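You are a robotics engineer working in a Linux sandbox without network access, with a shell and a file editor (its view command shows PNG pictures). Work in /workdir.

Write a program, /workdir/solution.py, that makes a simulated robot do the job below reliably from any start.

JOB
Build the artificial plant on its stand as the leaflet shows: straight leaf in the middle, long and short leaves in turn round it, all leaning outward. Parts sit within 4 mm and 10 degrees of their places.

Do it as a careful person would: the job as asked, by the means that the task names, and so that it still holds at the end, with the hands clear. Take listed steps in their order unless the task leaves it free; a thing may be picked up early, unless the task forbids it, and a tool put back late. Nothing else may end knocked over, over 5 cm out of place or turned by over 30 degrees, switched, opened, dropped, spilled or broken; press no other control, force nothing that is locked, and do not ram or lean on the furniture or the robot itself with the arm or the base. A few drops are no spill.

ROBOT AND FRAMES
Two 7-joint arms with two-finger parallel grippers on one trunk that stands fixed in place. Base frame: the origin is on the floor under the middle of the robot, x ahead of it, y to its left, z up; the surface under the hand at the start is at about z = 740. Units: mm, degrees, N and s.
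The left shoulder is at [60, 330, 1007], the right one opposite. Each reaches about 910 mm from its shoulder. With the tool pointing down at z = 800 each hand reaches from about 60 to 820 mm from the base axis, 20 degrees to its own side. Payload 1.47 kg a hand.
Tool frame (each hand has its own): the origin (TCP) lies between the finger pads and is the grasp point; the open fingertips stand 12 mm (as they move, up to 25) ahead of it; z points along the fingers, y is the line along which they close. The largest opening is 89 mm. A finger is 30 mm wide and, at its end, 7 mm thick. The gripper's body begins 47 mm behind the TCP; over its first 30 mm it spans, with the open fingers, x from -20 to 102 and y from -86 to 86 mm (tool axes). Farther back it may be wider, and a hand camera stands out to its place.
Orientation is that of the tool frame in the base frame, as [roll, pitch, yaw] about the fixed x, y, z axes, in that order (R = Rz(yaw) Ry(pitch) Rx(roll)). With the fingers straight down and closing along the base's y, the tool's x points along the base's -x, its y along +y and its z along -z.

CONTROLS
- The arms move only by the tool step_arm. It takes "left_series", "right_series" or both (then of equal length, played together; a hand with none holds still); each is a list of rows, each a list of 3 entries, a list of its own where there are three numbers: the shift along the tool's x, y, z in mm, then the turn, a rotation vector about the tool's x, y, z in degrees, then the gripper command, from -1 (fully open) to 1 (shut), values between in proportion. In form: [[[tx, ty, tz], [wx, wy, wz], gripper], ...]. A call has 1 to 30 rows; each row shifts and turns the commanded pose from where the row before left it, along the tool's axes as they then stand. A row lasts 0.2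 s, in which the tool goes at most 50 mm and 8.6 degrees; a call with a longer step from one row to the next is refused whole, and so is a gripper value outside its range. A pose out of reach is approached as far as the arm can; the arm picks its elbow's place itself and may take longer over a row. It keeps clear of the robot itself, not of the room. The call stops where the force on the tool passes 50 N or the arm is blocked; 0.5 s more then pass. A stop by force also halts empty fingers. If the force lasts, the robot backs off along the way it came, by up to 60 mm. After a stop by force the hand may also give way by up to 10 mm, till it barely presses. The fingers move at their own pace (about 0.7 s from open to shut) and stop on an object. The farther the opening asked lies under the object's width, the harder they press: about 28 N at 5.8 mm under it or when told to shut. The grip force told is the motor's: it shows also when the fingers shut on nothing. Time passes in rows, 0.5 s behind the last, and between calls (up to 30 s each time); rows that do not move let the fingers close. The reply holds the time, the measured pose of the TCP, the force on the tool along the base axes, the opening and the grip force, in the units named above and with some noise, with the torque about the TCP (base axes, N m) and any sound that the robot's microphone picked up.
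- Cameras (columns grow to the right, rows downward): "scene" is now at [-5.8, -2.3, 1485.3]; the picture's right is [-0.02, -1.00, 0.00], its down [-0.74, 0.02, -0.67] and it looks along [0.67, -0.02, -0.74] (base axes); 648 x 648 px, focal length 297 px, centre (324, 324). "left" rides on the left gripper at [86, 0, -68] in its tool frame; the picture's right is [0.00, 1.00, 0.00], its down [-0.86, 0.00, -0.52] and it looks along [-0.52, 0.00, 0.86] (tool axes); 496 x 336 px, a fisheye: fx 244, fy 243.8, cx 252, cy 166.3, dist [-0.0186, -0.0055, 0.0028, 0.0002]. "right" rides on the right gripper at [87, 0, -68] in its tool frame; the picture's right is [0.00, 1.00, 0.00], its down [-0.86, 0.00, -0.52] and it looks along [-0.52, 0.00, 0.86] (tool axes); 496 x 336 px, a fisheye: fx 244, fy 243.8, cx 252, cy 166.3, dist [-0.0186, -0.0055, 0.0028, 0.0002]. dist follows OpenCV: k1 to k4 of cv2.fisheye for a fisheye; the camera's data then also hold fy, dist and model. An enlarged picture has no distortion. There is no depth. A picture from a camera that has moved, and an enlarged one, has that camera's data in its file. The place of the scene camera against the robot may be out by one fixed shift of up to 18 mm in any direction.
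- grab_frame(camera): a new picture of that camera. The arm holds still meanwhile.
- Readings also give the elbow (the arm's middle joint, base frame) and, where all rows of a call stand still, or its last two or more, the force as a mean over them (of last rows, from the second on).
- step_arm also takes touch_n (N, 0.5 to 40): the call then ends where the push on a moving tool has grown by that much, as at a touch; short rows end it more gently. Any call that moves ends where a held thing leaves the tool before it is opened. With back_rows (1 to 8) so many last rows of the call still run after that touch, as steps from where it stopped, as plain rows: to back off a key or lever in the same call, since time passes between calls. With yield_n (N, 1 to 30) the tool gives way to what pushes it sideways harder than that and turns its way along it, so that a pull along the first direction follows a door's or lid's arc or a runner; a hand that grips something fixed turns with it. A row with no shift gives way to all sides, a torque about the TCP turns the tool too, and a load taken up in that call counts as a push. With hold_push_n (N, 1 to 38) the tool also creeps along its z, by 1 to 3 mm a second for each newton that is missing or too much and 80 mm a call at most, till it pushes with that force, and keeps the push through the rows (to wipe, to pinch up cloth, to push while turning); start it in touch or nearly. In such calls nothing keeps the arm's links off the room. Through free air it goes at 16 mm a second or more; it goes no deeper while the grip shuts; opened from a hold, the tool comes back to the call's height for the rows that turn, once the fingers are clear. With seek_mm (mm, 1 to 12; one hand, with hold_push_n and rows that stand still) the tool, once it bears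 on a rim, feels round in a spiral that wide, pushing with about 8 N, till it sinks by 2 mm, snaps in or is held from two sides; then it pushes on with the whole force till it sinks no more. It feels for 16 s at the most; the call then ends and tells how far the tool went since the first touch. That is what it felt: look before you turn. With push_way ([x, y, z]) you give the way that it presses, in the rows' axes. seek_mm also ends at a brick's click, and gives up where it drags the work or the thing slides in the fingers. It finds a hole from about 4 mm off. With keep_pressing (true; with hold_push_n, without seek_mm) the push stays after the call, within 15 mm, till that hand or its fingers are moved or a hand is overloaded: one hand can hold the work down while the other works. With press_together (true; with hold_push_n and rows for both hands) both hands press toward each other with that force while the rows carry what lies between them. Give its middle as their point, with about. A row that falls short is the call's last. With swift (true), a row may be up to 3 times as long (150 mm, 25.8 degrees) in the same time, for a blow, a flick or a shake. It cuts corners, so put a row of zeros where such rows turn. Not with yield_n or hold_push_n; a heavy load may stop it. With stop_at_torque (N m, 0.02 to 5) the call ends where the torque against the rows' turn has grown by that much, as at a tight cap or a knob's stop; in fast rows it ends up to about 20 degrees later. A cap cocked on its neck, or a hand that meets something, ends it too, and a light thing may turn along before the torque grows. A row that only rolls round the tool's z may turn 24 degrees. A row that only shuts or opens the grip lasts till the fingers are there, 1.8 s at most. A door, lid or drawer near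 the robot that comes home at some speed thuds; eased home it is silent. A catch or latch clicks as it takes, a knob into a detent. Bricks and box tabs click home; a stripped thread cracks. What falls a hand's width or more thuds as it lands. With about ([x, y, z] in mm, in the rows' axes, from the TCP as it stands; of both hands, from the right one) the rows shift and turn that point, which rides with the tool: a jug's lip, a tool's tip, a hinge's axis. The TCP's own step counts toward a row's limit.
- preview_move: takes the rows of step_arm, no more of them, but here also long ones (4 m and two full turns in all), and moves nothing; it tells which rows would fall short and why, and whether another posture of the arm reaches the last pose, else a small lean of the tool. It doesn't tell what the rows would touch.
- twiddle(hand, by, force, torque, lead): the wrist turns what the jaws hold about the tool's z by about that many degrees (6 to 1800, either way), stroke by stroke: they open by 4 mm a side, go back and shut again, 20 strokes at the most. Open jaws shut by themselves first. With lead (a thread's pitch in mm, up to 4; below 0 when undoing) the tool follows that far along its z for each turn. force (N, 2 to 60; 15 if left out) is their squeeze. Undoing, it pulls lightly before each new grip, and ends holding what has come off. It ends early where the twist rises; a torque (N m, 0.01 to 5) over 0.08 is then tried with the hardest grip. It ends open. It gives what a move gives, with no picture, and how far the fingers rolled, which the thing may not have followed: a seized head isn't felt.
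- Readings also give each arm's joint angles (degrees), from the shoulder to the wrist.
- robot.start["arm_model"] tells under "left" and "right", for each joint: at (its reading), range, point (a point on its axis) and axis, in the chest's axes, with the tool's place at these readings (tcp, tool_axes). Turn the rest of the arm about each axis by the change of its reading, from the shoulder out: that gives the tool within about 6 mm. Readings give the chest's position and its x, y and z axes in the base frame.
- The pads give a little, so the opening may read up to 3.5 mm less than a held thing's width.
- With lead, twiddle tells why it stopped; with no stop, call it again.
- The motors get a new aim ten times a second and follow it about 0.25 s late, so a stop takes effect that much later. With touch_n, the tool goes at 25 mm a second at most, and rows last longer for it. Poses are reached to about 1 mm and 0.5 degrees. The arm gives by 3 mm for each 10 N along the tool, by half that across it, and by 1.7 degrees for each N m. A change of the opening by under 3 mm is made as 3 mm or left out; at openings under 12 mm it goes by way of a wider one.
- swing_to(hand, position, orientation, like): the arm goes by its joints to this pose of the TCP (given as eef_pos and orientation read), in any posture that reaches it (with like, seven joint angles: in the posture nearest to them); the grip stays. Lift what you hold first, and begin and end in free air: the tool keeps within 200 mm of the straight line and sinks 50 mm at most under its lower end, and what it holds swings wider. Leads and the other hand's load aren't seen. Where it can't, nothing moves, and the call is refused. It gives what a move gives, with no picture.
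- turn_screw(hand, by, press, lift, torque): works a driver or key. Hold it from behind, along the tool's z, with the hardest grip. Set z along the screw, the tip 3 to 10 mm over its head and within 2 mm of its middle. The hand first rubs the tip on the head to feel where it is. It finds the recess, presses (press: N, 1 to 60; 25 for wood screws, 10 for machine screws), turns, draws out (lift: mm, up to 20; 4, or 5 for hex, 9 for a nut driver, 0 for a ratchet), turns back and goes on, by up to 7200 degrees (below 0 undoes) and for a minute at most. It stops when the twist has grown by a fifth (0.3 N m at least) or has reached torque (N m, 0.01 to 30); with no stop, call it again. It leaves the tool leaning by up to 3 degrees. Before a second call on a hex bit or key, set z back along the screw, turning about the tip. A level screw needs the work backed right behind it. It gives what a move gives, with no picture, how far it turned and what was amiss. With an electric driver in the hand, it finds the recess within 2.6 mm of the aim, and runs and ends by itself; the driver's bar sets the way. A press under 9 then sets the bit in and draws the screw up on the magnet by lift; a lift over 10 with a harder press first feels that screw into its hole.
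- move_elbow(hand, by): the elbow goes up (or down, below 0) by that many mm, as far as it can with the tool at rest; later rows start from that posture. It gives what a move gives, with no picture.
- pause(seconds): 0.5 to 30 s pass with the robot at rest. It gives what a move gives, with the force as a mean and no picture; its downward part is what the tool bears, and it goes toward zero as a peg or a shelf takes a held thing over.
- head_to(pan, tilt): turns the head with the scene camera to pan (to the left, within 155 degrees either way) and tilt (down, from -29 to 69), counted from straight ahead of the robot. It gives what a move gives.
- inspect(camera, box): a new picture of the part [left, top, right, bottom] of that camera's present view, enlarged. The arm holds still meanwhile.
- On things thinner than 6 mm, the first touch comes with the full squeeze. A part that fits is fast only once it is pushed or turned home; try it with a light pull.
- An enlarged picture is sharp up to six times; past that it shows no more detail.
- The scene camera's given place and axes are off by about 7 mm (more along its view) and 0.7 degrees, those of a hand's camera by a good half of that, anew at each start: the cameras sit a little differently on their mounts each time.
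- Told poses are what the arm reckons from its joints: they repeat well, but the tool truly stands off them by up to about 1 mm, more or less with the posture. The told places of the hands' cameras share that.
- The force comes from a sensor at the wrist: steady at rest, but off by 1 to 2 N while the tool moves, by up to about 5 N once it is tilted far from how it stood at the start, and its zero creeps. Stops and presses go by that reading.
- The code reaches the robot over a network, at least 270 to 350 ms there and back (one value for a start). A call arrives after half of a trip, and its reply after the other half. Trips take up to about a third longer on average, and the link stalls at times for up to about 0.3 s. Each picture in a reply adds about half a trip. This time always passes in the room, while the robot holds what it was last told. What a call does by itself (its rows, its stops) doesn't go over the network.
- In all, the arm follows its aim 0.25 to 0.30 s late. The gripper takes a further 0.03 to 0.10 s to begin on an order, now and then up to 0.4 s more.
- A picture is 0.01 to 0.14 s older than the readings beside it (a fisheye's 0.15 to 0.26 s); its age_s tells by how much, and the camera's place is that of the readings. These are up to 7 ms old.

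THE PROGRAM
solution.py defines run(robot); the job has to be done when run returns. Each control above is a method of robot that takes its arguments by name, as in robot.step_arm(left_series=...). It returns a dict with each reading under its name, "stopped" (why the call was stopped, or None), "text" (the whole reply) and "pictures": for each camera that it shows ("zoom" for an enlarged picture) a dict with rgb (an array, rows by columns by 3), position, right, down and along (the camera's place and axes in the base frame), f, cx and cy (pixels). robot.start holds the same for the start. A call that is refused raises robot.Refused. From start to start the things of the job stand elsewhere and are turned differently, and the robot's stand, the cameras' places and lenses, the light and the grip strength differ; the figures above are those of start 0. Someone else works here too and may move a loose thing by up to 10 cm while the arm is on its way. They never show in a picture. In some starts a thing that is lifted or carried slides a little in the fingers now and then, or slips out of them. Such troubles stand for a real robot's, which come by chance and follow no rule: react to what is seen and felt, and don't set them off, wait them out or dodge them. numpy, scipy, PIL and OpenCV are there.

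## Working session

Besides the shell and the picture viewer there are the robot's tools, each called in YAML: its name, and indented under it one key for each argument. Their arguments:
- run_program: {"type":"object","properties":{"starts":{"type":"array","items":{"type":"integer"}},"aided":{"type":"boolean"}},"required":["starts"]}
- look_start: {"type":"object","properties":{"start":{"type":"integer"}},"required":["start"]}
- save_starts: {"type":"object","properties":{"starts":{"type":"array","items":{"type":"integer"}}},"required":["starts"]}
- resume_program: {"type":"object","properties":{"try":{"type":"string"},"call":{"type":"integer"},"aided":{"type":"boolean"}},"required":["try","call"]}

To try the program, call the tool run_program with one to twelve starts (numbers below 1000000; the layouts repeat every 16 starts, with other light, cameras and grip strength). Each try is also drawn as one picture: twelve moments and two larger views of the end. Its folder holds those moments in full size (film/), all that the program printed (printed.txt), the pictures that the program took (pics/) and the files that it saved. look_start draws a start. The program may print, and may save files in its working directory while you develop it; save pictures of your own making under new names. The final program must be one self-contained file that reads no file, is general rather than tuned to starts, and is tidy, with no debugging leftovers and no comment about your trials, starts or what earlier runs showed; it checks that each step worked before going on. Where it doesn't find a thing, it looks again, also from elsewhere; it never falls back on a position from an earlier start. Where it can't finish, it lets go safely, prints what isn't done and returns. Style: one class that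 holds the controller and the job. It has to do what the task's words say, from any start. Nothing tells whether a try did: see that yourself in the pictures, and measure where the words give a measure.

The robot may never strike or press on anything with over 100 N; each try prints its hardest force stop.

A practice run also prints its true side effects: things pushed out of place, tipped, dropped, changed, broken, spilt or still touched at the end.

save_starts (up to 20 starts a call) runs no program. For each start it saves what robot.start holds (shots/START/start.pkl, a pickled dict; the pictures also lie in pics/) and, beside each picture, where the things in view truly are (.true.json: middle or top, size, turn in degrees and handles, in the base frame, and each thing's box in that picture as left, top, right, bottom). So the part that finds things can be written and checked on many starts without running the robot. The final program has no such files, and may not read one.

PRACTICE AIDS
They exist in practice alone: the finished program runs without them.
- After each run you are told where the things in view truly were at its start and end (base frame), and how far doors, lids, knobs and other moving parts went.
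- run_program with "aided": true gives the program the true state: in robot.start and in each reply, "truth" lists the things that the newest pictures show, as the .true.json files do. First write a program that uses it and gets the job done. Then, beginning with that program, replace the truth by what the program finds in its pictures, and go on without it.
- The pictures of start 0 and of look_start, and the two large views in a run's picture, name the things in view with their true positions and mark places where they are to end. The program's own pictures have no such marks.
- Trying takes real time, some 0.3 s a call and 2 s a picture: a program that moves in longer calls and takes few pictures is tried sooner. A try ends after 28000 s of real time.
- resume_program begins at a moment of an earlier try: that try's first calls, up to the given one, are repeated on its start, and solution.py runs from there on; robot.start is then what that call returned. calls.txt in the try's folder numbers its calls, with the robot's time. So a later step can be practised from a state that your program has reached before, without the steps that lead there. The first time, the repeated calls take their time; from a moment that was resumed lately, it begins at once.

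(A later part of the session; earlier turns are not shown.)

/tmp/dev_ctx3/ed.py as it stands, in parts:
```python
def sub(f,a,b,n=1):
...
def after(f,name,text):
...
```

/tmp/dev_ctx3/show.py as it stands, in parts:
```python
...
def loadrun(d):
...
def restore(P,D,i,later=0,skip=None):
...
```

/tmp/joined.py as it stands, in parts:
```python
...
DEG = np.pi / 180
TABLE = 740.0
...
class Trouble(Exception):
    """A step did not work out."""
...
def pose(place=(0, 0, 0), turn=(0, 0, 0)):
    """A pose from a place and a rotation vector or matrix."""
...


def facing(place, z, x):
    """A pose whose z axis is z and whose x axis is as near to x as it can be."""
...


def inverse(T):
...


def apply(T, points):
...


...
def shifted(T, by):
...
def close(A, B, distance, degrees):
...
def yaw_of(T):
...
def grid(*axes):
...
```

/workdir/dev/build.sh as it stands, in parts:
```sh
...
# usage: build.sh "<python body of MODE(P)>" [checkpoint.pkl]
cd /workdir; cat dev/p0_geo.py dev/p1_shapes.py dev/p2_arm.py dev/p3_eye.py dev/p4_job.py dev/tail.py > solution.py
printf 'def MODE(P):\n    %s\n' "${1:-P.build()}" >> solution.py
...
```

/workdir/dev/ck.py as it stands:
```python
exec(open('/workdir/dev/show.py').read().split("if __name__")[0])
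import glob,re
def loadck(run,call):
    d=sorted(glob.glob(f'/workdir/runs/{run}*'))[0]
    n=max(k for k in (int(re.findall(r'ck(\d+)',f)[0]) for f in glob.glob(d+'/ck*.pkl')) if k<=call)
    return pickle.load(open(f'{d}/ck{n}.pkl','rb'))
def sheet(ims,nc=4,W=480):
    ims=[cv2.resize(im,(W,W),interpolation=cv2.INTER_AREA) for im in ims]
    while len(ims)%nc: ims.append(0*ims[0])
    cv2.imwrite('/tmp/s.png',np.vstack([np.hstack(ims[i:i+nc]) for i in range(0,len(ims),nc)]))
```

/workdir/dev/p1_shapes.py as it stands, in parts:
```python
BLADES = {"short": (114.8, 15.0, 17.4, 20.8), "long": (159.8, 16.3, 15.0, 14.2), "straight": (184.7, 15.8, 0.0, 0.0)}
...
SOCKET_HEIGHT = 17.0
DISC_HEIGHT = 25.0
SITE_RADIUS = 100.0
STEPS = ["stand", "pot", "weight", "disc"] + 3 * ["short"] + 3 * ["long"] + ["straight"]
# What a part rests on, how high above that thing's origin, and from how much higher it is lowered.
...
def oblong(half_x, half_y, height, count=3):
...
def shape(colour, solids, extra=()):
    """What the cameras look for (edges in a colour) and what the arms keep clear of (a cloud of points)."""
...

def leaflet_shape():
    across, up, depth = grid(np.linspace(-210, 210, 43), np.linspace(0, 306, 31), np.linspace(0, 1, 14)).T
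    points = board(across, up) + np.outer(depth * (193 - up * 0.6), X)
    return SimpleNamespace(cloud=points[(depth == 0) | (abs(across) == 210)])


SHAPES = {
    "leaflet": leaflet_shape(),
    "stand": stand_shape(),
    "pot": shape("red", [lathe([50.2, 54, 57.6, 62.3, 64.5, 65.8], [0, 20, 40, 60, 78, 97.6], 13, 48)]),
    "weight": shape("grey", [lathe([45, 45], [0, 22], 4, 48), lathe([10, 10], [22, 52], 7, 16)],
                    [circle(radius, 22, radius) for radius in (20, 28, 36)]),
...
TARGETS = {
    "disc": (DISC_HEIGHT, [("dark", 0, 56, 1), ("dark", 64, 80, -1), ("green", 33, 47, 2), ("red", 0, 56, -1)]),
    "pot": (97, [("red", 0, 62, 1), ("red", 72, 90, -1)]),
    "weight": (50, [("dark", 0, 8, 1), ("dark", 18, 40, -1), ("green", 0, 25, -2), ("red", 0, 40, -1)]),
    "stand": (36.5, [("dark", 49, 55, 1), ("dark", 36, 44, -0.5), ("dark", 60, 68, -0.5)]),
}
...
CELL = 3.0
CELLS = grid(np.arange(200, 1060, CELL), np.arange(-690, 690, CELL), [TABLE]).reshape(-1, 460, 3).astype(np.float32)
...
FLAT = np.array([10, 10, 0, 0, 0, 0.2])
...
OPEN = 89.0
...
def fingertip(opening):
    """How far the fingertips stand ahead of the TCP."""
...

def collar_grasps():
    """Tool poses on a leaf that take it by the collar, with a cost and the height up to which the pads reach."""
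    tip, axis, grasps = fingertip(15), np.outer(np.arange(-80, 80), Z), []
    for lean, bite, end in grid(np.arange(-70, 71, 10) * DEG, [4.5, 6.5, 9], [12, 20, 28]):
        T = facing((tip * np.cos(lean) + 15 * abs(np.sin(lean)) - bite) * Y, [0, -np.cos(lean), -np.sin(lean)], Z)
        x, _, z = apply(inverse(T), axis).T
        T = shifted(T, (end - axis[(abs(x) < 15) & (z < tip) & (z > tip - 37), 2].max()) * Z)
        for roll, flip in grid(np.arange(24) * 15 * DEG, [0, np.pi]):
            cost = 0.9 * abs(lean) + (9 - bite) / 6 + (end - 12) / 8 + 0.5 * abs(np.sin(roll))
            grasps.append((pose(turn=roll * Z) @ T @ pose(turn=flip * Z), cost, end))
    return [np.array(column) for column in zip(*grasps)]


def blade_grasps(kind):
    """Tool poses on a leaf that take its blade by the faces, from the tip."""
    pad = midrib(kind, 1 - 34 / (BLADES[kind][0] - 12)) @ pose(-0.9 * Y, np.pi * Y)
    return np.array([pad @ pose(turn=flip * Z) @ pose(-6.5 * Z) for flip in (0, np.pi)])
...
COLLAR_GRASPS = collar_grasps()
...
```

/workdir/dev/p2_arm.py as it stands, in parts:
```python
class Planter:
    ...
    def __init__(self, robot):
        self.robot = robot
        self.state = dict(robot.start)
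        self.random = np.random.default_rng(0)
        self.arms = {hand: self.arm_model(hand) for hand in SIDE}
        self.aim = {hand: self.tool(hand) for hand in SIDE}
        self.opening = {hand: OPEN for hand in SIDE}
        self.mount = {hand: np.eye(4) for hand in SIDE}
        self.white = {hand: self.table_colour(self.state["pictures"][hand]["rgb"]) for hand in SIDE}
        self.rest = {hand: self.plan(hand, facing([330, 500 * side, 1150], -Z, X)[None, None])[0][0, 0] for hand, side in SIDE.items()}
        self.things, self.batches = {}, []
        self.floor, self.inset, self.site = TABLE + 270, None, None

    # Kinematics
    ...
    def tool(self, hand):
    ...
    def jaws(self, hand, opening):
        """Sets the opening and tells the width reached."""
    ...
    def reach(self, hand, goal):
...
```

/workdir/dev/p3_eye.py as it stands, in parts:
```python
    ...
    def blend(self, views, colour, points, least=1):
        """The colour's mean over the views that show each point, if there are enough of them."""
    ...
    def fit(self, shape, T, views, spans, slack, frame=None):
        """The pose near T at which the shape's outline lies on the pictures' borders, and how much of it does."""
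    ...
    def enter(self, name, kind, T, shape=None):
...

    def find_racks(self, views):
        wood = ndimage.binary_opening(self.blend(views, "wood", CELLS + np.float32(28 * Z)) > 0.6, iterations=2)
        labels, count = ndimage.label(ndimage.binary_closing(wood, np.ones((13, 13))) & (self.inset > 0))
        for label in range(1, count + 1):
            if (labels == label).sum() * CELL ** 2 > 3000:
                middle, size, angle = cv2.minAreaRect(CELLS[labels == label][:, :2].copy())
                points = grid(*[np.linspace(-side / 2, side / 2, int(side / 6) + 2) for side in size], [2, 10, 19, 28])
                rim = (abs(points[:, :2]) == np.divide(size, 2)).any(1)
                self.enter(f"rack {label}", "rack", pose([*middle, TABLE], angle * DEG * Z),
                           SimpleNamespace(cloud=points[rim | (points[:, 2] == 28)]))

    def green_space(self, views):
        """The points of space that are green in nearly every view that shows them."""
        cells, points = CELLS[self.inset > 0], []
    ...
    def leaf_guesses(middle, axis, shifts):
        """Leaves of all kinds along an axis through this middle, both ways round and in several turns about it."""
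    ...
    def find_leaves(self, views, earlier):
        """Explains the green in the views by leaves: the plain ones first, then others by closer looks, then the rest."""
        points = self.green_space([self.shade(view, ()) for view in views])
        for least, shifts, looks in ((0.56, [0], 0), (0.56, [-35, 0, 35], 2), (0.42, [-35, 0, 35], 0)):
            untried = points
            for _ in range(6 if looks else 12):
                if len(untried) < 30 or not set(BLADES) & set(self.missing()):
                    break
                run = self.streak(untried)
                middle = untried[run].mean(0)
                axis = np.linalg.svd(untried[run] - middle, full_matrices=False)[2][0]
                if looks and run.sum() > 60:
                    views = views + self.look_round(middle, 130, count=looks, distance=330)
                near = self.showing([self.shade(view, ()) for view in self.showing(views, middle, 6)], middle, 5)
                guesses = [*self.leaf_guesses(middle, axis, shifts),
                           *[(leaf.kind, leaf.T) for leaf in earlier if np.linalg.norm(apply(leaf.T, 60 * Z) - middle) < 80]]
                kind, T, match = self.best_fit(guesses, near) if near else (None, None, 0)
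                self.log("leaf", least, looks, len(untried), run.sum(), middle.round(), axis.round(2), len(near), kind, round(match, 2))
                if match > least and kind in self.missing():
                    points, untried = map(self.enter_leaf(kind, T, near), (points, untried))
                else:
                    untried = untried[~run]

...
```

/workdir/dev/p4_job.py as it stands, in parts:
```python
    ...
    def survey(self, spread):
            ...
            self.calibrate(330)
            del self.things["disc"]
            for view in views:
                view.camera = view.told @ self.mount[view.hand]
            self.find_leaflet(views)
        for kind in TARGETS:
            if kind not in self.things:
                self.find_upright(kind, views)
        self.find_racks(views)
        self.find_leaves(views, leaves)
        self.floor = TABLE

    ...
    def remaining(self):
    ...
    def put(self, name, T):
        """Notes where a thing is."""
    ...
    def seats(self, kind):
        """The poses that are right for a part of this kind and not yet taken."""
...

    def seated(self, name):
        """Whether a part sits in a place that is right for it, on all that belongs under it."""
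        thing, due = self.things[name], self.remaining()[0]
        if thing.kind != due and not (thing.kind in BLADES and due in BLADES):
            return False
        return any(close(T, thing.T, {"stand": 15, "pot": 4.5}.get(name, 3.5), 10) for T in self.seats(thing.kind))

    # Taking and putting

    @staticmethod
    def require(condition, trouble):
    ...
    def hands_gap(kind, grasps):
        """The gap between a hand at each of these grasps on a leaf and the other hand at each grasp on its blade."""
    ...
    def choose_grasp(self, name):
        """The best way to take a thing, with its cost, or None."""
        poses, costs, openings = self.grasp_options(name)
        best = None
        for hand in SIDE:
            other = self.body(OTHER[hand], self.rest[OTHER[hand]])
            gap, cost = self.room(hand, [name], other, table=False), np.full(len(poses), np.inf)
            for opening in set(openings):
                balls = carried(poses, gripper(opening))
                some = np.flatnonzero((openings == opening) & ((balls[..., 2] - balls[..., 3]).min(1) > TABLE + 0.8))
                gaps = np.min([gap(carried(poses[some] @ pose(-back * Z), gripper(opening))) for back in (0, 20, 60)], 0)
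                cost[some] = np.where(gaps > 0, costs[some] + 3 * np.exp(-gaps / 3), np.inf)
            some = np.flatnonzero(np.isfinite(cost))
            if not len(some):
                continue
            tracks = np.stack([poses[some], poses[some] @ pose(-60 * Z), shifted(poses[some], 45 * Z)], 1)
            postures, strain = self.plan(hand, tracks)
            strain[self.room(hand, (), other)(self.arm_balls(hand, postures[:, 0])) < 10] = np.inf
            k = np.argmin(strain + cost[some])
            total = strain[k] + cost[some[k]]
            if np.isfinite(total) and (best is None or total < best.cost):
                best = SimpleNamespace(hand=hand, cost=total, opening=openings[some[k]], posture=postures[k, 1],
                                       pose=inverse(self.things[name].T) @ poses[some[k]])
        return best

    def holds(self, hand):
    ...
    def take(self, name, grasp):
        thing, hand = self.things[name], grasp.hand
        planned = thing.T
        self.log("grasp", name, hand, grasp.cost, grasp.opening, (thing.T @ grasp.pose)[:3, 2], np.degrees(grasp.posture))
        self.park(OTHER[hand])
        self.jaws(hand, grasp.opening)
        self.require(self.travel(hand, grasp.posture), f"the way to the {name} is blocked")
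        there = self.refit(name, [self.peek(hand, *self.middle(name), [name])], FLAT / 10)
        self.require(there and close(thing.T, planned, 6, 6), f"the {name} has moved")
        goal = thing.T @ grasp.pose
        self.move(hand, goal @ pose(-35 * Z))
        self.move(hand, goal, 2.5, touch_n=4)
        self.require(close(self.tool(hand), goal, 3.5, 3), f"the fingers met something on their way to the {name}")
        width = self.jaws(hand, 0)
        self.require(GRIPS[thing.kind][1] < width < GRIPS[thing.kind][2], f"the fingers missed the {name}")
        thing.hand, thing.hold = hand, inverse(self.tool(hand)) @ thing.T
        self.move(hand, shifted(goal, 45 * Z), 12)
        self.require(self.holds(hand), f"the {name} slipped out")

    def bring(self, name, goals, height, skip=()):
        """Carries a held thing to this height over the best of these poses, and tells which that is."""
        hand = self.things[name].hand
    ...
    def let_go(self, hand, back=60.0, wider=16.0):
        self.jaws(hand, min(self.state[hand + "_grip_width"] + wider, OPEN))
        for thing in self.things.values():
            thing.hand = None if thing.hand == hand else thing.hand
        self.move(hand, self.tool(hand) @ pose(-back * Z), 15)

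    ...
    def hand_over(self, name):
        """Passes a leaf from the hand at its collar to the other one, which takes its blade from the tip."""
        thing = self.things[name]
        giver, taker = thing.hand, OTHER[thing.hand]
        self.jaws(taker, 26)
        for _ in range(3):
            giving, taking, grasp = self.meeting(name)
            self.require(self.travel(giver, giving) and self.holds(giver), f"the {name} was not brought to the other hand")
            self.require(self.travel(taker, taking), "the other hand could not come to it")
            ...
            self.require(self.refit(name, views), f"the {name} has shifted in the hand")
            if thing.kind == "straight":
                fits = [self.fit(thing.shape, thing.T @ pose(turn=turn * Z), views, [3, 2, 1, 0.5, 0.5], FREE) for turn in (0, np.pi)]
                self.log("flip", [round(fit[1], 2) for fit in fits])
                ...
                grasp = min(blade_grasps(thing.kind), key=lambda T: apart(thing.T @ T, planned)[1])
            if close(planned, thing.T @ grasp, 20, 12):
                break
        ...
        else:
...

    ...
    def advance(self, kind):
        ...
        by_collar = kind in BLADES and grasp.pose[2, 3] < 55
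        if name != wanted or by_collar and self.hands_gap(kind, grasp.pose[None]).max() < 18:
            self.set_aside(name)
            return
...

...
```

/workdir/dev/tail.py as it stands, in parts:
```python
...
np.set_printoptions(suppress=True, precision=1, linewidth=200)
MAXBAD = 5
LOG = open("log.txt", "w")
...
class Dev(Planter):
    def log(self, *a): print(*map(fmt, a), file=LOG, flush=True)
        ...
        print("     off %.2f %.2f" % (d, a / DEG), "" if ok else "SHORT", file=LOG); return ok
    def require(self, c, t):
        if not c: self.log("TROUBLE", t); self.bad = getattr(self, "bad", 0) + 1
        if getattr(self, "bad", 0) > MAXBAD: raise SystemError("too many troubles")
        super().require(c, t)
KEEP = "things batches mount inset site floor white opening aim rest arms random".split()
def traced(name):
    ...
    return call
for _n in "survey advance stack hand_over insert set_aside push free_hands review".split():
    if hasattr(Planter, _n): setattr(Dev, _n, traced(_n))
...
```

View /tmp/s.png

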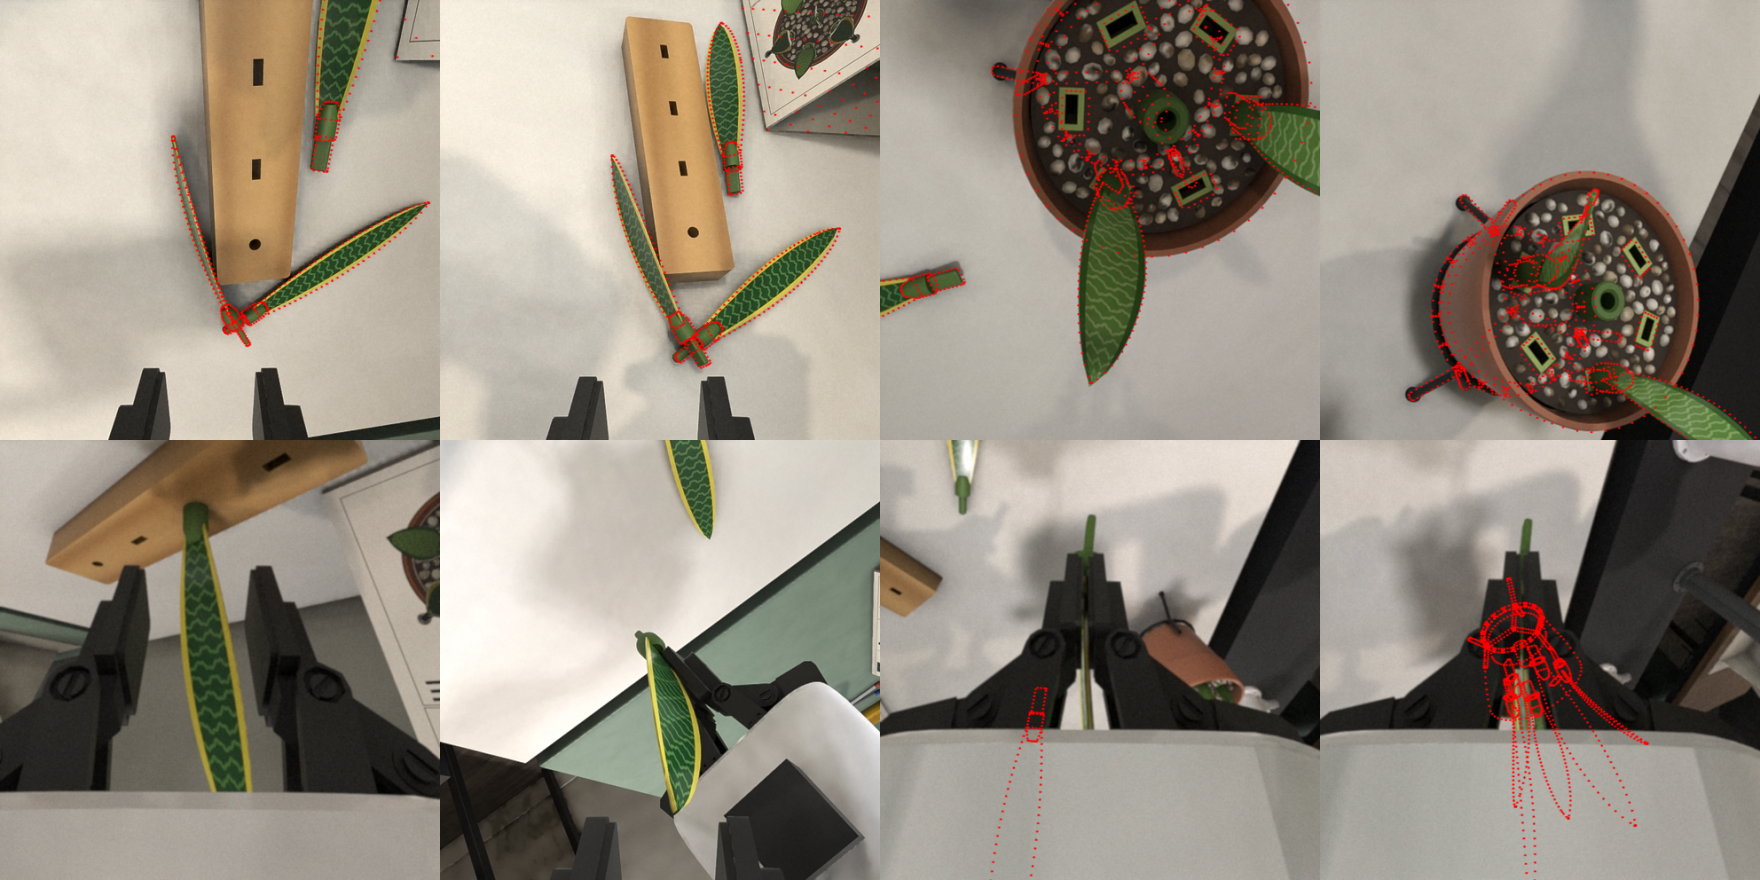

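```bash
cd /workdir; export OMP_NUM_THREADS=1 OPENBLAS_NUM_THREADS=1; for s in 2 6; do dev/lg 017_start$s all | grep -A12 "^grasp.* 37.00" | grep -B2 hand_over | cut -c1-110; done; cat > /tmp/e.py <<'F'
exec(open('/workdir/dev/ed.py').read())
f='p1_shapes.py'
after(f,'leaflet_shape','''
def rack_shape(length, width):
    """A wooden rack; its cloud stands a little proud of it."""
    body = shape("wood", [[oblong(length / 2, width / 2, height, 16) for height in (0, 14, RACK_HEIGHT)]])
    points = grid(*[np.linspace(-side / 2 - 1.5, side / 2 + 1.5, int(side / 4)) for side in (length, width)], np.linspace(4, RACK_HEIGHT, 5))
    body.cloud = points[(abs(points) == points.max(0)).any(1)]
    return body
''')
sub(f,'DISC_HEIGHT = 25.0\n','DISC_HEIGHT = 25.0\nRACK_HEIGHT = 28.0\n')
put(f,'collar_grasps','''
def collar_grasps():
    """Tool poses on a leaf that take it by the collar, with a cost and the height up to which the pads reach."""
    tip, heights, grasps = fingertip(15), np.arange(-80, 80), []
    for lean, bite, end in grid(np.arange(-70, 71, 10) * DEG, [4.5, 6.5, 9, 13], [12, 20, 28, 36]):
        T = facing((tip * np.cos(lean) + 15 * abs(np.sin(lean)) - bite) * Y, [0, -np.cos(lean), -np.sin(lean)], Z)
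        x, _, z = apply(inverse(T), np.outer(heights, Z)).T
        covered = heights[(abs(x) < 15) & (z < tip) & (z > tip - 37)]
        if end - np.ptp(covered) < 9.5:
            T = shifted(T, (end - covered.max()) * Z)
            for roll, flip in grid(np.arange(24) * 15 * DEG, [0, np.pi]):
                blade_in_the_way = max((11 + 0.38 * end) * abs(np.cos(roll)) - 15.6, 0)
                cost = 0.9 * abs(lean) + abs(9 - bite) / 6 + (end - 12) / 8 + 0.5 * abs(np.sin(roll)) + blade_in_the_way / 3
                grasps.append((pose(turn=roll * Z) @ T @ pose(turn=flip * Z), cost, end))
    return [np.array(column) for column in zip(*grasps)]
''')
f='p3_eye.py'
put(f,'find_racks','''
    def find_racks(self, views):
        wood = ndimage.binary_opening(self.blend(views, "wood", CELLS + np.float32(RACK_HEIGHT * Z)) > 0.6, iterations=2)
        labels, count = ndimage.label(ndimage.binary_closing(wood, np.ones((13, 13))) & (self.inset > 0))
        for label in range(1, count + 1):
            if (labels == label).sum() * CELL ** 2 > 3000:
                middle, size, angle = cv2.minAreaRect(CELLS[labels == label][:, :2].copy())
                rack = rack_shape(max(175 if max(size) < 200 else 230, max(size) - 8), max(60, min(size) - 8))
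                T = pose([*middle, TABLE], (angle + 90 * (size[0] < size[1])) * DEG * Z)
                T, match = self.fit(rack, T, views, [5, 3, 2, 2], FLAT)
                self.log("rack", np.round(size), T[:3, 3], yaw_of(T) / DEG, match)
                self.enter(f"rack {label}", "rack", T, rack)
''')
sub(f,'(0.56, [-35, 0, 35], 2), (0.42, [-35, 0, 35], 0)):','(0.54, SHIFTS, 2), (0.45, SHIFTS, 0), (0.33, SHIFTS, 0)):')
sub(f,'for least, shifts, looks in ((0.56, [0], 0)','for least, shifts, looks in ((0.54, [0], 0)')
sub(f,'SHIFTS','[-35, 0, 35]',0)
sub(f,'for least, shifts, looks in ((0.54, [0], 0), (0.54, [-35, 0, 35], 2), (0.45, [-35, 0, 35], 0), (0.33, [-35, 0, 35], 0)):','for least, looks, shifts in ((0.54, 0, 1), (0.54, 2, 3), (0.45, 0, 3), (0.33, 0, 3)):')
sub(f,'self.leaf_guesses(middle, axis, shifts),','self.leaf_guesses(middle, axis, [0, -35, 35][:shifts]),')
f='p2_arm.py'
sub(f,'''        self.floor, self.inset, self.site = TABLE + 270, None, None
''','''        self.floor, self.inset, self.site, self.caution = TABLE + 270, None, None, 0.0
''')
f='p4_job.py'
put(f,'seated','''
    def seated(self, name):
        """Whether a part sits in a place that is right for it, on all that belongs under it."""
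        thing, due = self.things[name], self.remaining()[0]
        if thing.kind != due and not (thing.kind in BLADES and due in BLADES):
            return False
        play = 15 if name == "stand" else 7 if thing.kind in BLADES else 4
        return any(close(T, thing.T, play, 10) and abs(T - thing.T)[2, 3] < 3 for T in self.seats(thing.kind))
''')
sub(f,'np.where(gaps > 0, costs[some]','np.where(gaps > self.caution, costs[some]')
sub(f,'''        self.require(close(self.tool(hand), goal, 3.5, 3), f"the fingers met something on their way to the {name}")
''','''        if not close(self.tool(hand), goal, 3.5, 3):
            self.caution = min(self.caution + 3, 9)
            raise Trouble(f"the fingers met something on their way to the {name}")
''')
sub(f,'''        self.require(self.holds(hand), f"the {name} slipped out")

    def bring''','''        self.require(self.holds(hand), f"the {name} slipped out")
        self.caution = 0.0

    def bring''')
sub(f,'''        self.jaws(hand, min(self.state[hand + "_grip_width"] + wider, OPEN))
''','''        if not self.opening[hand]:
            self.jaws(hand, self.state[hand + "_grip_width"] + wider)
''')
s=open('/workdir/dev/'+f).read(); a=s.index('            if thing.kind == "straight":\n                fits'); b=s.index('            if close(planned, thing.T @ grasp, 20, 12)')
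open('/workdir/dev/'+f,'w').write(s[:a]+s[b:])
sub(f,'''        if name != wanted or by_collar and self.hands_gap(kind, grasp.pose[None]).max() < 18:
''','''        if name != wanted or by_collar and (abs(self.state[grasp.hand + "_grip_width"] - 15) > 2.5
                                            or self.hands_gap(kind, grasp.pose[None]).max() < 18):
''')
sub('tail.py','white opening','white caution opening')
sub('tail.py','''    def require(self, c, t):
        if not c: self.log("TROUBLE", t); self.bad = getattr(self, "bad", 0) + 1
        if getattr(self, "bad", 0) > MAXBAD: raise SystemError("too many troubles")
        super().require(c, t)
''','''    caution = 0.0
    def free_hands(self):
        import sys
        self.log("TROUBLE", sys.exc_info()[1], "@", self.robot.n); self.bad = getattr(self, "bad", 0) + 1
        super().free_hands()
        if self.bad > MAXBAD: raise SystemError("too many troubles")
''')
sub('tail.py','push free_hands review','push review')
sub('tail.py','MAXBAD = 5','MAXBAD = 6')
F
python /tmp/e.py; dev/build.sh; cat > /tmp/a.py <<'F'
exec(open('/workdir/dev/ck.py').read())
print(len(COLLAR_GRASPS[0]))
for run in('017_start4','017_start2','017_start6','017_start15','016_start7','016_start0'):
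    P,D=loadrun(run); ck=loadck(run,70); views=[]
    for i in range(20):
        v=restore(P,D,i); v.camera=v.told@ck['mount'][v.hand]; views.append(v)
    P.inset=ck['inset']; P.things={n:t for n,t in ck['things'].items() if t.kind!='rack'}; P.find_racks(views); P.floor=TABLE
    for t in P.things.values(): t.shape=SHAPES.get(t.kind,t.shape)
    for k in TARGETS: P.things.pop(k,None)
    for n,t in P.things.items():
        if t.kind in BLADES:
            t0=time.time(); g=P.choose_grasp(n)
            if not g or g.cost>3: print(run,n,t.T[:3,3],t.T[2,2].round(1),g and (g.hand,round(g.cost,1),g.opening,(t.T@g.pose)[:3,2],P.hands_gap(t.kind,g.pose[None]).max().round()),'%.1fs'%(time.time()-t0))
F
python /tmp/a.py | sed 's/np.float64//g'
```

```text
 #387 step l 1 [739.2 223.8 802.6] [ -6 46 26 88 -62 44 -95] w 14.0 F [-0.2 -0.2 1.9] 
 #388 step l 4 [739.5 223.7 846.1] [ -8 42 28 88 -58 46 -99] w 3.6 F [ 0.7 0.6 -0.4] off 0.24 0.20 
== hand_over [short leaf 3] @ 388
 #539 step r 1 [ 697.4 -408.2 803.4] [ -7 46 -12 82 45 62 70] w 10.3 F [-0.4 0.2 2.7] 
 #540 step r 4 [ 696.7 -408.3 847. ] [ -7 42 -13 82 44 65 72] w 10.3 F [ 0.2 -0.3 0.4] off 0.52 0.14 
== hand_over [long leaf 3] @ 540
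1580 solution.py
8160
rack [225.  60.] [ 722.5 -169.5  740. ] 89.85591610833319 0.4130712874248536
rack [ 61. 172.] [740.7 318.6 740. ] 90.81943859068815 0.3828152628574565
017_start4 long leaf 2 [ 817.4 -210.4  749.8] 0.1 ('right', (3.2), (21.0), array([ 0.3,  0. , -0.9]), (97.0)) 1.3s
017_start4 short leaf 1 [708.2 428.1 751.7] -0.3 ('left', (3.4), (29.0), array([-0.,  0., -1.]), (52.0)) 0.6sTraceback (most recent call last):
  File "/tmp/a.py", line 7, in <module>
    P.inset=ck['inset']; P.things={n:t for n,t in ck['things'].items() if t.kind!='rack'}; P.find_racks(views); P.floor=TABLE
                                                                                           ~~~~~~~~~~~~^^^^^^^
  File "/tmp/joined.py", line 786, in find_racks
    labels, count = ndimage.label(ndimage.binary_closing(wood, np.ones((13, 13))) & (self.inset > 0))
                                                                                     ^^^^^^^^^^^^^^
TypeError: '>' not supported between instances of 'NoneType' and 'int'
```

```bash
cd /workdir; ls; ls dev runs; wc -l dev/*.py solution.py; cat dev/build.sh
```

```text
__pycache__
dev
pics
runs
shots
solution.py
start0
dev:
base.py
build.sh
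ck.py
ed.py
kin.py
lg
off.py
p0_geo.py
p1_shapes.py
p2_arm.py
p3_eye.py
p4_job.py
shape.py
shape2.py
sheet.py
show.py
tail.py
v.py

runs:
002_start1
003_start2
004_start2
005_start2
006_start2
006_start4
006_start5
007_start0
007_start2
008_start0
008_start1
008_start10
008_start12
008_start14
008_start15
008_start2
008_start3
008_start5
008_start7
008_start8
009_start15
010_start15
011_start15
012_start15
013_start15
014_start15
015_start0
015_start1
015_start15
015_start2
016_start0
016_start1
016_start3
016_start7
017_start15
017_start2
017_start4
017_start6
    80 dev/base.py
    10 dev/ck.py
    19 dev/ed.py
    24 dev/kin.py
    45 dev/off.py
   140 dev/p0_geo.py
   201 dev/p1_shapes.py
   234 dev/p2_arm.py
   324 dev/p3_eye.py
   612 dev/p4_job.py
    51 dev/shape.py
    36 dev/shape2.py
    11 dev/sheet.py
    18 dev/show.py
    66 dev/tail.py
    69 dev/v.py
  1580 solution.py
  3520 total
#!/bin/bash
# usage: build.sh "<python body of MODE(P)>" [checkpoint.pkl]
cd /workdir; cat dev/p0_geo.py dev/p1_shapes.py dev/p2_arm.py dev/p3_eye.py dev/p4_job.py dev/tail.py > solution.py
printf 'def MODE(P):\n    %s\n' "${1:-P.build()}" >> solution.py
python - "$2" >> solution.py <<'F'
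import sys,base64,zlib
print('CK = %r' % (base64.b64encode(zlib.compress(open(sys.argv[1],'rb').read())).decode() if sys.argv[1] else ''))
F
python -m py_compile solution.py && wc -l solution.py
```

```bash
cd /workdir; cat dev/p0_geo.py dev/p1_shapes.py
```

```text
"""Builds the artificial plant: stand, pot, weight, pebble disc, then seven leaves.

Lengths are in mm and angles in radians; a pose is a 4 x 4 matrix in the base frame.
"""
from types import SimpleNamespace

import cv2
import numpy as np
from scipy import ndimage
from scipy.interpolate import CubicSpline
from scipy.optimize import least_squares
from scipy.sparse.csgraph import dijkstra
from scipy.spatial import cKDTree
from scipy.spatial.distance import cdist
from scipy.spatial.transform import Rotation

X, Y, Z = np.eye(3)
DEG = np.pi / 180
TABLE = 740.0
SIDE = {"left": 1.0, "right": -1.0}
OTHER = {"left": "right", "right": "left"}


class Trouble(Exception):
    """A step did not work out."""


def nearer_hand(point):
    return "left" if point[1] > 0 else "right"


def unit(v):
    v = np.asarray(v, float)
    return v / np.maximum(np.linalg.norm(v, axis=-1, keepdims=True), 1e-12)


def pose(place=(0, 0, 0), turn=(0, 0, 0)):
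    """A pose from a place and a rotation vector or matrix."""
    T = np.eye(4)
    T[:3, :3] = turn if np.ndim(turn) == 2 else cv2.Rodrigues(np.array(turn, float))[0]
    T[:3, 3] = place
    return T


def facing(place, z, x):
    """A pose whose z axis is z and whose x axis is as near to x as it can be."""
    z = unit(z)
    y = unit(np.cross(z, x))
    return pose(place, np.column_stack([np.cross(y, z), y, z]))


def inverse(T):
    return pose(-T[:3, :3].T @ T[:3, 3], T[:3, :3].T)


def apply(T, points):
    return np.asarray(points) @ T[:3, :3].T + T[:3, 3]


def carried(poses, balls):
    """Balls, each as middle and radius, as they lie at each of these poses."""
    middles = balls[:, :3] @ poses[..., :3, :3].swapaxes(-1, -2) + poses[..., None, :3, 3]
    return as_balls(middles, balls[:, 3])


def as_balls(middles, radius):
    return np.concatenate([middles, (np.zeros(np.shape(middles)[:-1]) + radius)[..., None]], -1)


def shifted(T, by):
    return pose(by) @ T


def moved(T, frame, change):
    """A pose after a shift along a frame's axes and a turn about them."""
    return frame @ pose(change[:3], change[3:]) @ inverse(frame) @ T


def turn_of(T):
    return Rotation.from_matrix(T[..., :3, :3]).as_rotvec()


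def apart(A, B):
    """The distance and the angle between two poses."""
    return np.linalg.norm(A[:3, 3] - B[:3, 3]), np.linalg.norm(turn_of(inverse(A) @ B))


def close(A, B, distance, degrees):
    return bool(np.all(np.less(apart(A, B), [distance, degrees * DEG])))


def between(A, B, shares):
    turn = turn_of(inverse(A) @ B)
    return np.array([shifted(A, k * (B - A)[:3, 3]) @ pose(turn=k * turn) for k in shares])


def heading(angle):
    return np.array([np.cos(angle), np.sin(angle), 0.0])


def level(numbers):
    """Level vectors from complex numbers."""
    return np.stack([numbers.real, numbers.imag, 0 * numbers.real], -1)


def yaw_of(T):
    return np.arctan2(T[1, 0], T[0, 0])


def grid(*axes):
    return np.stack(np.meshgrid(*axes, indexing="ij"), -1).reshape(-1, len(axes)).astype(float)


def circle(radius, height, count=24):
    a = np.arange(count) * 2 * np.pi / count
    return np.column_stack([radius * np.cos(a), radius * np.sin(a), np.full(count, float(height))])


def loft(rings):
    """The convex edges of the solid through these rings, each as middle and two face normals."""
    rings = np.asarray(rings, float)
    ahead = np.roll(rings, -1, 1)
    sides = unit(np.cross(ahead[1:] - rings[:-1], rings[1:] - ahead[:-1]))
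    caps = unit(np.cross(rings, ahead).sum(1))[:, None] + np.zeros_like(rings)
    faces = np.concatenate([-caps[:1], sides, caps[-1:]])
    edges = np.concatenate([
        np.concatenate([(rings[1:] + rings[:-1]) / 2, np.roll(sides, 1, 1), sides, rings[1:] - rings[:-1]], -1),
        np.concatenate([(rings + ahead) / 2, faces[1:], faces[:-1], ahead - rings], -1)]).reshape(-1, 4, 3)
    return edges[(np.cross(edges[:, 1], edges[:, 2]) * unit(edges[:, 3])).sum(1) > 1e-3, :3]


def painted(points, outward):
    """Edges of a patch of colour on a level face, in the form that loft gives."""
    return np.stack([points, 0.02 * outward + Z, 0.02 * outward - Z], 1)


def placed(T, edges):
    edges = edges @ T[:3, :3].T
    edges[:, 0] += T[:3, 3]
    return edges


BLADES = {"short": (114.8, 15.0, 17.4, 20.8), "long": (159.8, 16.3, 15.0, 14.2), "straight": (184.7, 15.8, 0.0, 0.0)}
WIDTHS = CubicSpline([0, 0.1, 0.2, 0.35, 0.5, 0.65, 0.8, 0.9, 1], [0.465, 0.635, 0.787, 0.946, 1, 0.937, 0.728, 0.485, 0.02])
PEG = 23.0
SLOT_RADIUS = 40.0
SOCKET_HEIGHT = 17.0
DISC_HEIGHT = 25.0
RACK_HEIGHT = 28.0
SITE_RADIUS = 100.0
STEPS = ["stand", "pot", "weight", "disc"] + 3 * ["short"] + 3 * ["long"] + ["straight"]
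# What a part rests on, how high above that thing's origin, and from how much higher it is lowered.
SEATS = {"pot": ("stand", 41, 45), "weight": ("pot", 5.5, 110), "disc": ("pot", 87, 50)}
# From how high above its place a leaf comes down between the others.
ENTRY = {"short": 60, "long": 135, "straight": 175}


def midrib(kind, share):
    """The pose on a blade's middle line at this share of its length, z toward the tip."""
    top, _, lean, curl = BLADES[kind]
    return facing([0, lean * share + curl * share ** 2, 12 + (top - 12) * share], [0, lean + 2 * curl * share, top - 12], X)


def oblong(half_x, half_y, height, count=3):
    along, ones = np.linspace(-1, 1, count, endpoint=False), np.ones(count)
    return np.column_stack([half_x * np.r_[ones, -along, -ones, along], half_y * np.r_[along, ones, -along, -ones],
                            np.full(4 * count, float(height))])


def lathe(radii, heights, levels, count=24):
    return [circle(np.interp(h, heights, radii), h, count) for h in np.linspace(heights[0], heights[-1], levels)]


def wire(start, end, levels):
    return [apply(facing(start, end - start, Y + 0.01), ring)
            for ring in lathe([2.8, 2.8], [0, np.linalg.norm(end - start)], levels, 8)]


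def shape(colour, solids, extra=()):
    """What the cameras look for (edges in a colour) and what the arms keep clear of (a cloud of points)."""
    return SimpleNamespace(colour=colour, edges=np.concatenate([loft(rings) for rings in solids]), green=np.zeros((0, 3)),
                           cloud=np.vstack([np.reshape(rings, (-1, 3)) for rings in [*solids, *extra]]))


def leaf_shape(kind):
    """A leaf with its origin where the peg meets the collar, z along the peg and y the way it leans."""
    if kind == "straight":
        peg = [circle(2.4, -22.7, 12)] + lathe([3.9, 3.9], [-21.2, 0], 7, 12)
    else:
        peg = [oblong(5.6, 2.0, height) for height in np.linspace(-PEG, 0, 8)]
    across = np.array([1, 0.5, 0, -0.5, -1, -1, -0.5, 0, 0.5, 1])
    blade = []
    for share in np.linspace(0, 1, 33):
        half = BLADES[kind][1] * WIDTHS(share)
        section = np.column_stack([half * across, np.repeat([0.45, -0.45], 5) - 0.16 * half * across ** 2, 0 * across])
        blade.append(apply(midrib(kind, share), section))
    body = shape("green", [peg, lathe([7.45, 7.45, 4.5], [0, 14, 22], 9, 16), blade])
    body.green = np.vstack([body.cloud, *[(section[:4] + section[1:5]) / 2 for section in blade]])
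    body.foot = SimpleNamespace(colour="green", edges=body.edges[body.edges[:, 0, 2] < 12])
    return body


def stand_shape():
    """The stand with its origin on the table and x toward a leg."""
    hub, wires = 36.5 * Z, []
    for way in map(heading, np.arange(3) * 120 * DEG):
        wires += [wire(hub + 52 * way, end, 10) for end in (hub, 63.5 * way + 67 * Z, 78.6 * way + 3 * Z)]
    ring = circle(52, 36.5, 18)
    return shape("dark", wires + [wire(a, b, 4) for a, b in zip(ring, np.roll(ring, 1, 0))])


def disc_shape():
    """The disc with its origin in its top face and x toward a slot; it is known by the slots' frames."""
    socket = lathe([10.2, 10.2], [0, SOCKET_HEIGHT], 6, 24)
    body = shape("green", [lathe([58, 58], [-DISC_HEIGHT, 0], 4, 48), socket], [circle(radius, 0, radius) for radius in (20, 30, 40, 50)])
    along = np.linspace(-0.7, 0.7, 5)[:, None]
    frame = np.concatenate([painted(SLOT_RADIUS * X + out * far + along * side, np.tile(out, (5, 1)))
                            for out, far, side in ((X, 5.95, 9.45 * Y), (-X, 5.95, 9.45 * Y),
                                                   (Y, 9.45, 5.95 * X), (-Y, 9.45, 5.95 * X))])
    body.edges = np.concatenate([placed(pose(turn=k * 60 * DEG * Z), frame) for k in range(6)])
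    body.green = np.vstack([body.edges[:, 0], *lathe([9, 9], [0, SOCKET_HEIGHT], 6, 16)])
    body.mouths = SimpleNamespace(colour="green", edges=np.concatenate([body.edges, loft(socket)]))
    return body


def board(across, up):
    """A point of the leaflet's sloping board, from the middle of its lower edge."""
    return np.multiply.outer(across, Y) + np.multiply.outer(up, [0.5, 0, 0.866])


def leaflet_shape():
    across, up, depth = grid(np.linspace(-210, 210, 43), np.linspace(0, 306, 31), np.linspace(0, 1, 14)).T
    points = board(across, up) + np.outer(depth * (193 - up * 0.6), X)
    return SimpleNamespace(cloud=points[(depth == 0) | (abs(across) == 210)])


def rack_shape(length, width):
    """A wooden rack; its cloud stands a little proud of it."""
    body = shape("wood", [[oblong(length / 2, width / 2, height, 16) for height in (0, 14, RACK_HEIGHT)]])
    points = grid(*[np.linspace(-side / 2 - 1.5, side / 2 + 1.5, int(side / 4)) for side in (length, width)], np.linspace(4, RACK_HEIGHT, 5))
    body.cloud = points[(abs(points) == points.max(0)).any(1)]
    return body


SHAPES = {
    "leaflet": leaflet_shape(),
    "stand": stand_shape(),
    "pot": shape("red", [lathe([50.2, 54, 57.6, 62.3, 64.5, 65.8], [0, 20, 40, 60, 78, 97.6], 13, 48)]),
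    "weight": shape("grey", [lathe([45, 45], [0, 22], 4, 48), lathe([10, 10], [22, 52], 7, 16)],
                    [circle(radius, 22, radius) for radius in (20, 28, 36)]),
    "disc": disc_shape(),
    **{kind: leaf_shape(kind) for kind in BLADES},
}

# What marks a thing from above: a height, and rings (colour, inner and outer radius, weight) at that height.
TARGETS = {
    "disc": (DISC_HEIGHT, [("dark", 0, 56, 1), ("dark", 64, 80, -1), ("green", 33, 47, 2), ("red", 0, 56, -1)]),
    "pot": (97, [("red", 0, 62, 1), ("red", 72, 90, -1)]),
    "weight": (50, [("dark", 0, 8, 1), ("dark", 18, 40, -1), ("green", 0, 25, -2), ("red", 0, 40, -1)]),
    "stand": (36.5, [("dark", 49, 55, 1), ("dark", 36, 44, -0.5), ("dark", 60, 68, -0.5)]),
}
SYMMETRY = {"disc": 60 * DEG, "stand": 120 * DEG}
# Patches of colour in the leaflet's drawings: colour, place across and up the board.
PRINT = [("red", 83, 202), ("red", -20, 51), ("green", -20, 95), ("green", -141, 104), ("green", -113, 85),
         ("green", -111, 51), ("green", -171, 51), ("green", -141, 35), ("green", 170, 93), ("green", 80, 90)]
CELL = 3.0
CELLS = grid(np.arange(200, 1060, CELL), np.arange(-690, 690, CELL), [TABLE]).reshape(-1, 460, 3).astype(np.float32)
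# How readily a fit shifts and turns a thing: on the table, anywhere, or with its blade between the pads (in the tool's axes).
FLAT = np.array([10, 10, 0, 0, 0, 0.2])
FREE = np.array([10, 10, 10, 0.2, 0.2, 0.2])
PINCHED = np.array([5, 0.7, 5, 0.03, 0.15, 0.003])

# Where the cameras go for the survey (x, y to the own side, z, slant forward), and the parts of their view that are used.
STATIONS = [(380, 420, 1230, 0), (660, 420, 1200, 0), (660, 130, 1200, 0), (380, 130, 1230, 0), (510, 290, 1280, 0.45)]
TILES = [(90, 10, 262, 220), (242, 10, 414, 220)]

OPEN = 89.0
CAMERA = pose([86.5, 0, -68], np.column_stack([Y, unit([-0.855, 0, -0.52]), unit([-0.52, 0, 0.855])]))
MAST = as_balls(grid([-30], [0], np.arange(760, 1560, 50)), 50)


def fingertip(opening):
    """How far the fingertips stand ahead of the TCP."""
    return np.sqrt(55 ** 2 - (opening / 2 - 10) ** 2) - 29.8


def gripper(opening):
    """The hand as balls in the tool frame."""
    pad, tip = opening / 2, fingertip(opening)
    finger = [[x, pad + y, tip, 0] for x in (-15, 15) for y in (0, 7)]
    for back, radius, count in ((3.5, 3.5, 5), (10, 5, 4), (19, 7, 3), (30, 9, 3), (44, 14, 1)):
        finger += [[x, pad + radius, tip - back, radius] for x in np.linspace(radius - 15, 15 - radius, count)]
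    finger += [[0, pad + 18, tip - 61, 17], [0, pad / 2 + 38, tip / 2 - 76, 22], [0, 20, -74, 25], [0, 21, -108, 39], [0, 18, -145, 40]]
    body = [[0, 0, -175, 48], [0, 0, -205, 50], [0, 0, -240, 52], [86, 0, -68, 28], [82, 0, -92, 26], [55, 0, -125, 22]]
    return np.vstack([finger, np.multiply(finger, [1, -1, 1, 1]), body])


def collar_grasps():
    """Tool poses on a leaf that take it by the collar, with a cost and the height up to which the pads reach."""
    tip, heights, grasps = fingertip(15), np.arange(-80, 80), []
    for lean, bite, end in grid(np.arange(-70, 71, 10) * DEG, [4.5, 6.5, 9, 13], [12, 20, 28, 36]):
        T = facing((tip * np.cos(lean) + 15 * abs(np.sin(lean)) - bite) * Y, [0, -np.cos(lean), -np.sin(lean)], Z)
        x, _, z = apply(inverse(T), np.outer(heights, Z)).T
        covered = heights[(abs(x) < 15) & (z < tip) & (z > tip - 37)]
        if end - np.ptp(covered) < 9.5:
            T = shifted(T, (end - covered.max()) * Z)
            for roll, flip in grid(np.arange(24) * 15 * DEG, [0, np.pi]):
                blade_in_the_way = max((11 + 0.38 * end) * abs(np.cos(roll)) - 15.6, 0)
                cost = 0.9 * abs(lean) + abs(9 - bite) / 6 + (end - 12) / 8 + 0.5 * abs(np.sin(roll)) + blade_in_the_way / 3
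                grasps.append((pose(turn=roll * Z) @ T @ pose(turn=flip * Z), cost, end))
    return [np.array(column) for column in zip(*grasps)]


def blade_grasps(kind):
    """Tool poses on a leaf that take its blade by the faces, from the tip."""
    pad = midrib(kind, 1 - 34 / (BLADES[kind][0] - 12)) @ pose(-0.9 * Y, np.pi * Y)
    return np.array([pad @ pose(turn=flip * Z) @ pose(-6.5 * Z) for flip in (0, np.pi)])


def leaf_seats(kind):
    """The poses on the disc that are meant for leaves of this kind."""
    return np.array([pose(SOCKET_HEIGHT * Z if kind == "straight" else SLOT_RADIUS * heading(angle), (angle - 90 * DEG) * Z)
                     for angle in np.arange(60 * (kind == "short"), 360, 120) * DEG])


def upright_grasps(kind):
    """Tool poses on the stand (a spoke), the pot (its rim), the weight (its knob) or the disc (its socket), with costs."""
    touch, turns, leans = {"stand": (pose([28, 0, 36.5], np.pi * X) @ pose(-14 * Z), 3, [0, -15, 15, -30, 30]),
                           "pot": (pose([0, 63.2, 86], (np.pi - 4 * DEG) * X) @ pose(-8 * Z), 24, [0, -15, 15, -30, 30]),
                           "weight": (pose(51 * Z, np.pi * X), 24, [0, -15, 15, -30, 30]),
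                           "disc": (pose(28 * Z, np.pi * X), 24, [0, -15, 15, -30, 30])}[kind]
    options = grid(np.arange(turns) * 2 * np.pi / turns, [0, np.pi], np.radians(leans))
    about = pose(fingertip(20) * Z)
    poses = [pose(2 * abs(np.sin(lean)) * 7.5 * Z, turn * Z) @ touch @ pose(turn=flip * Z) @ about @ pose(turn=lean * Y) @ inverse(about)
             for turn, flip, lean in options]
    return np.array(poses), 8 * abs(options[:, 2])


COLLAR_GRASPS = collar_grasps()
# For each kind: the opening before the grip, and the least and the most that the jaws read when they hold it.
GRIPS = {"stand": (24, 1.5, 9), "pot": (24, 1, 9), "weight": (40, 16, 23), "disc": (38, 16, 25), **{kind: (29, 1, 29) for kind in BLADES}}
```

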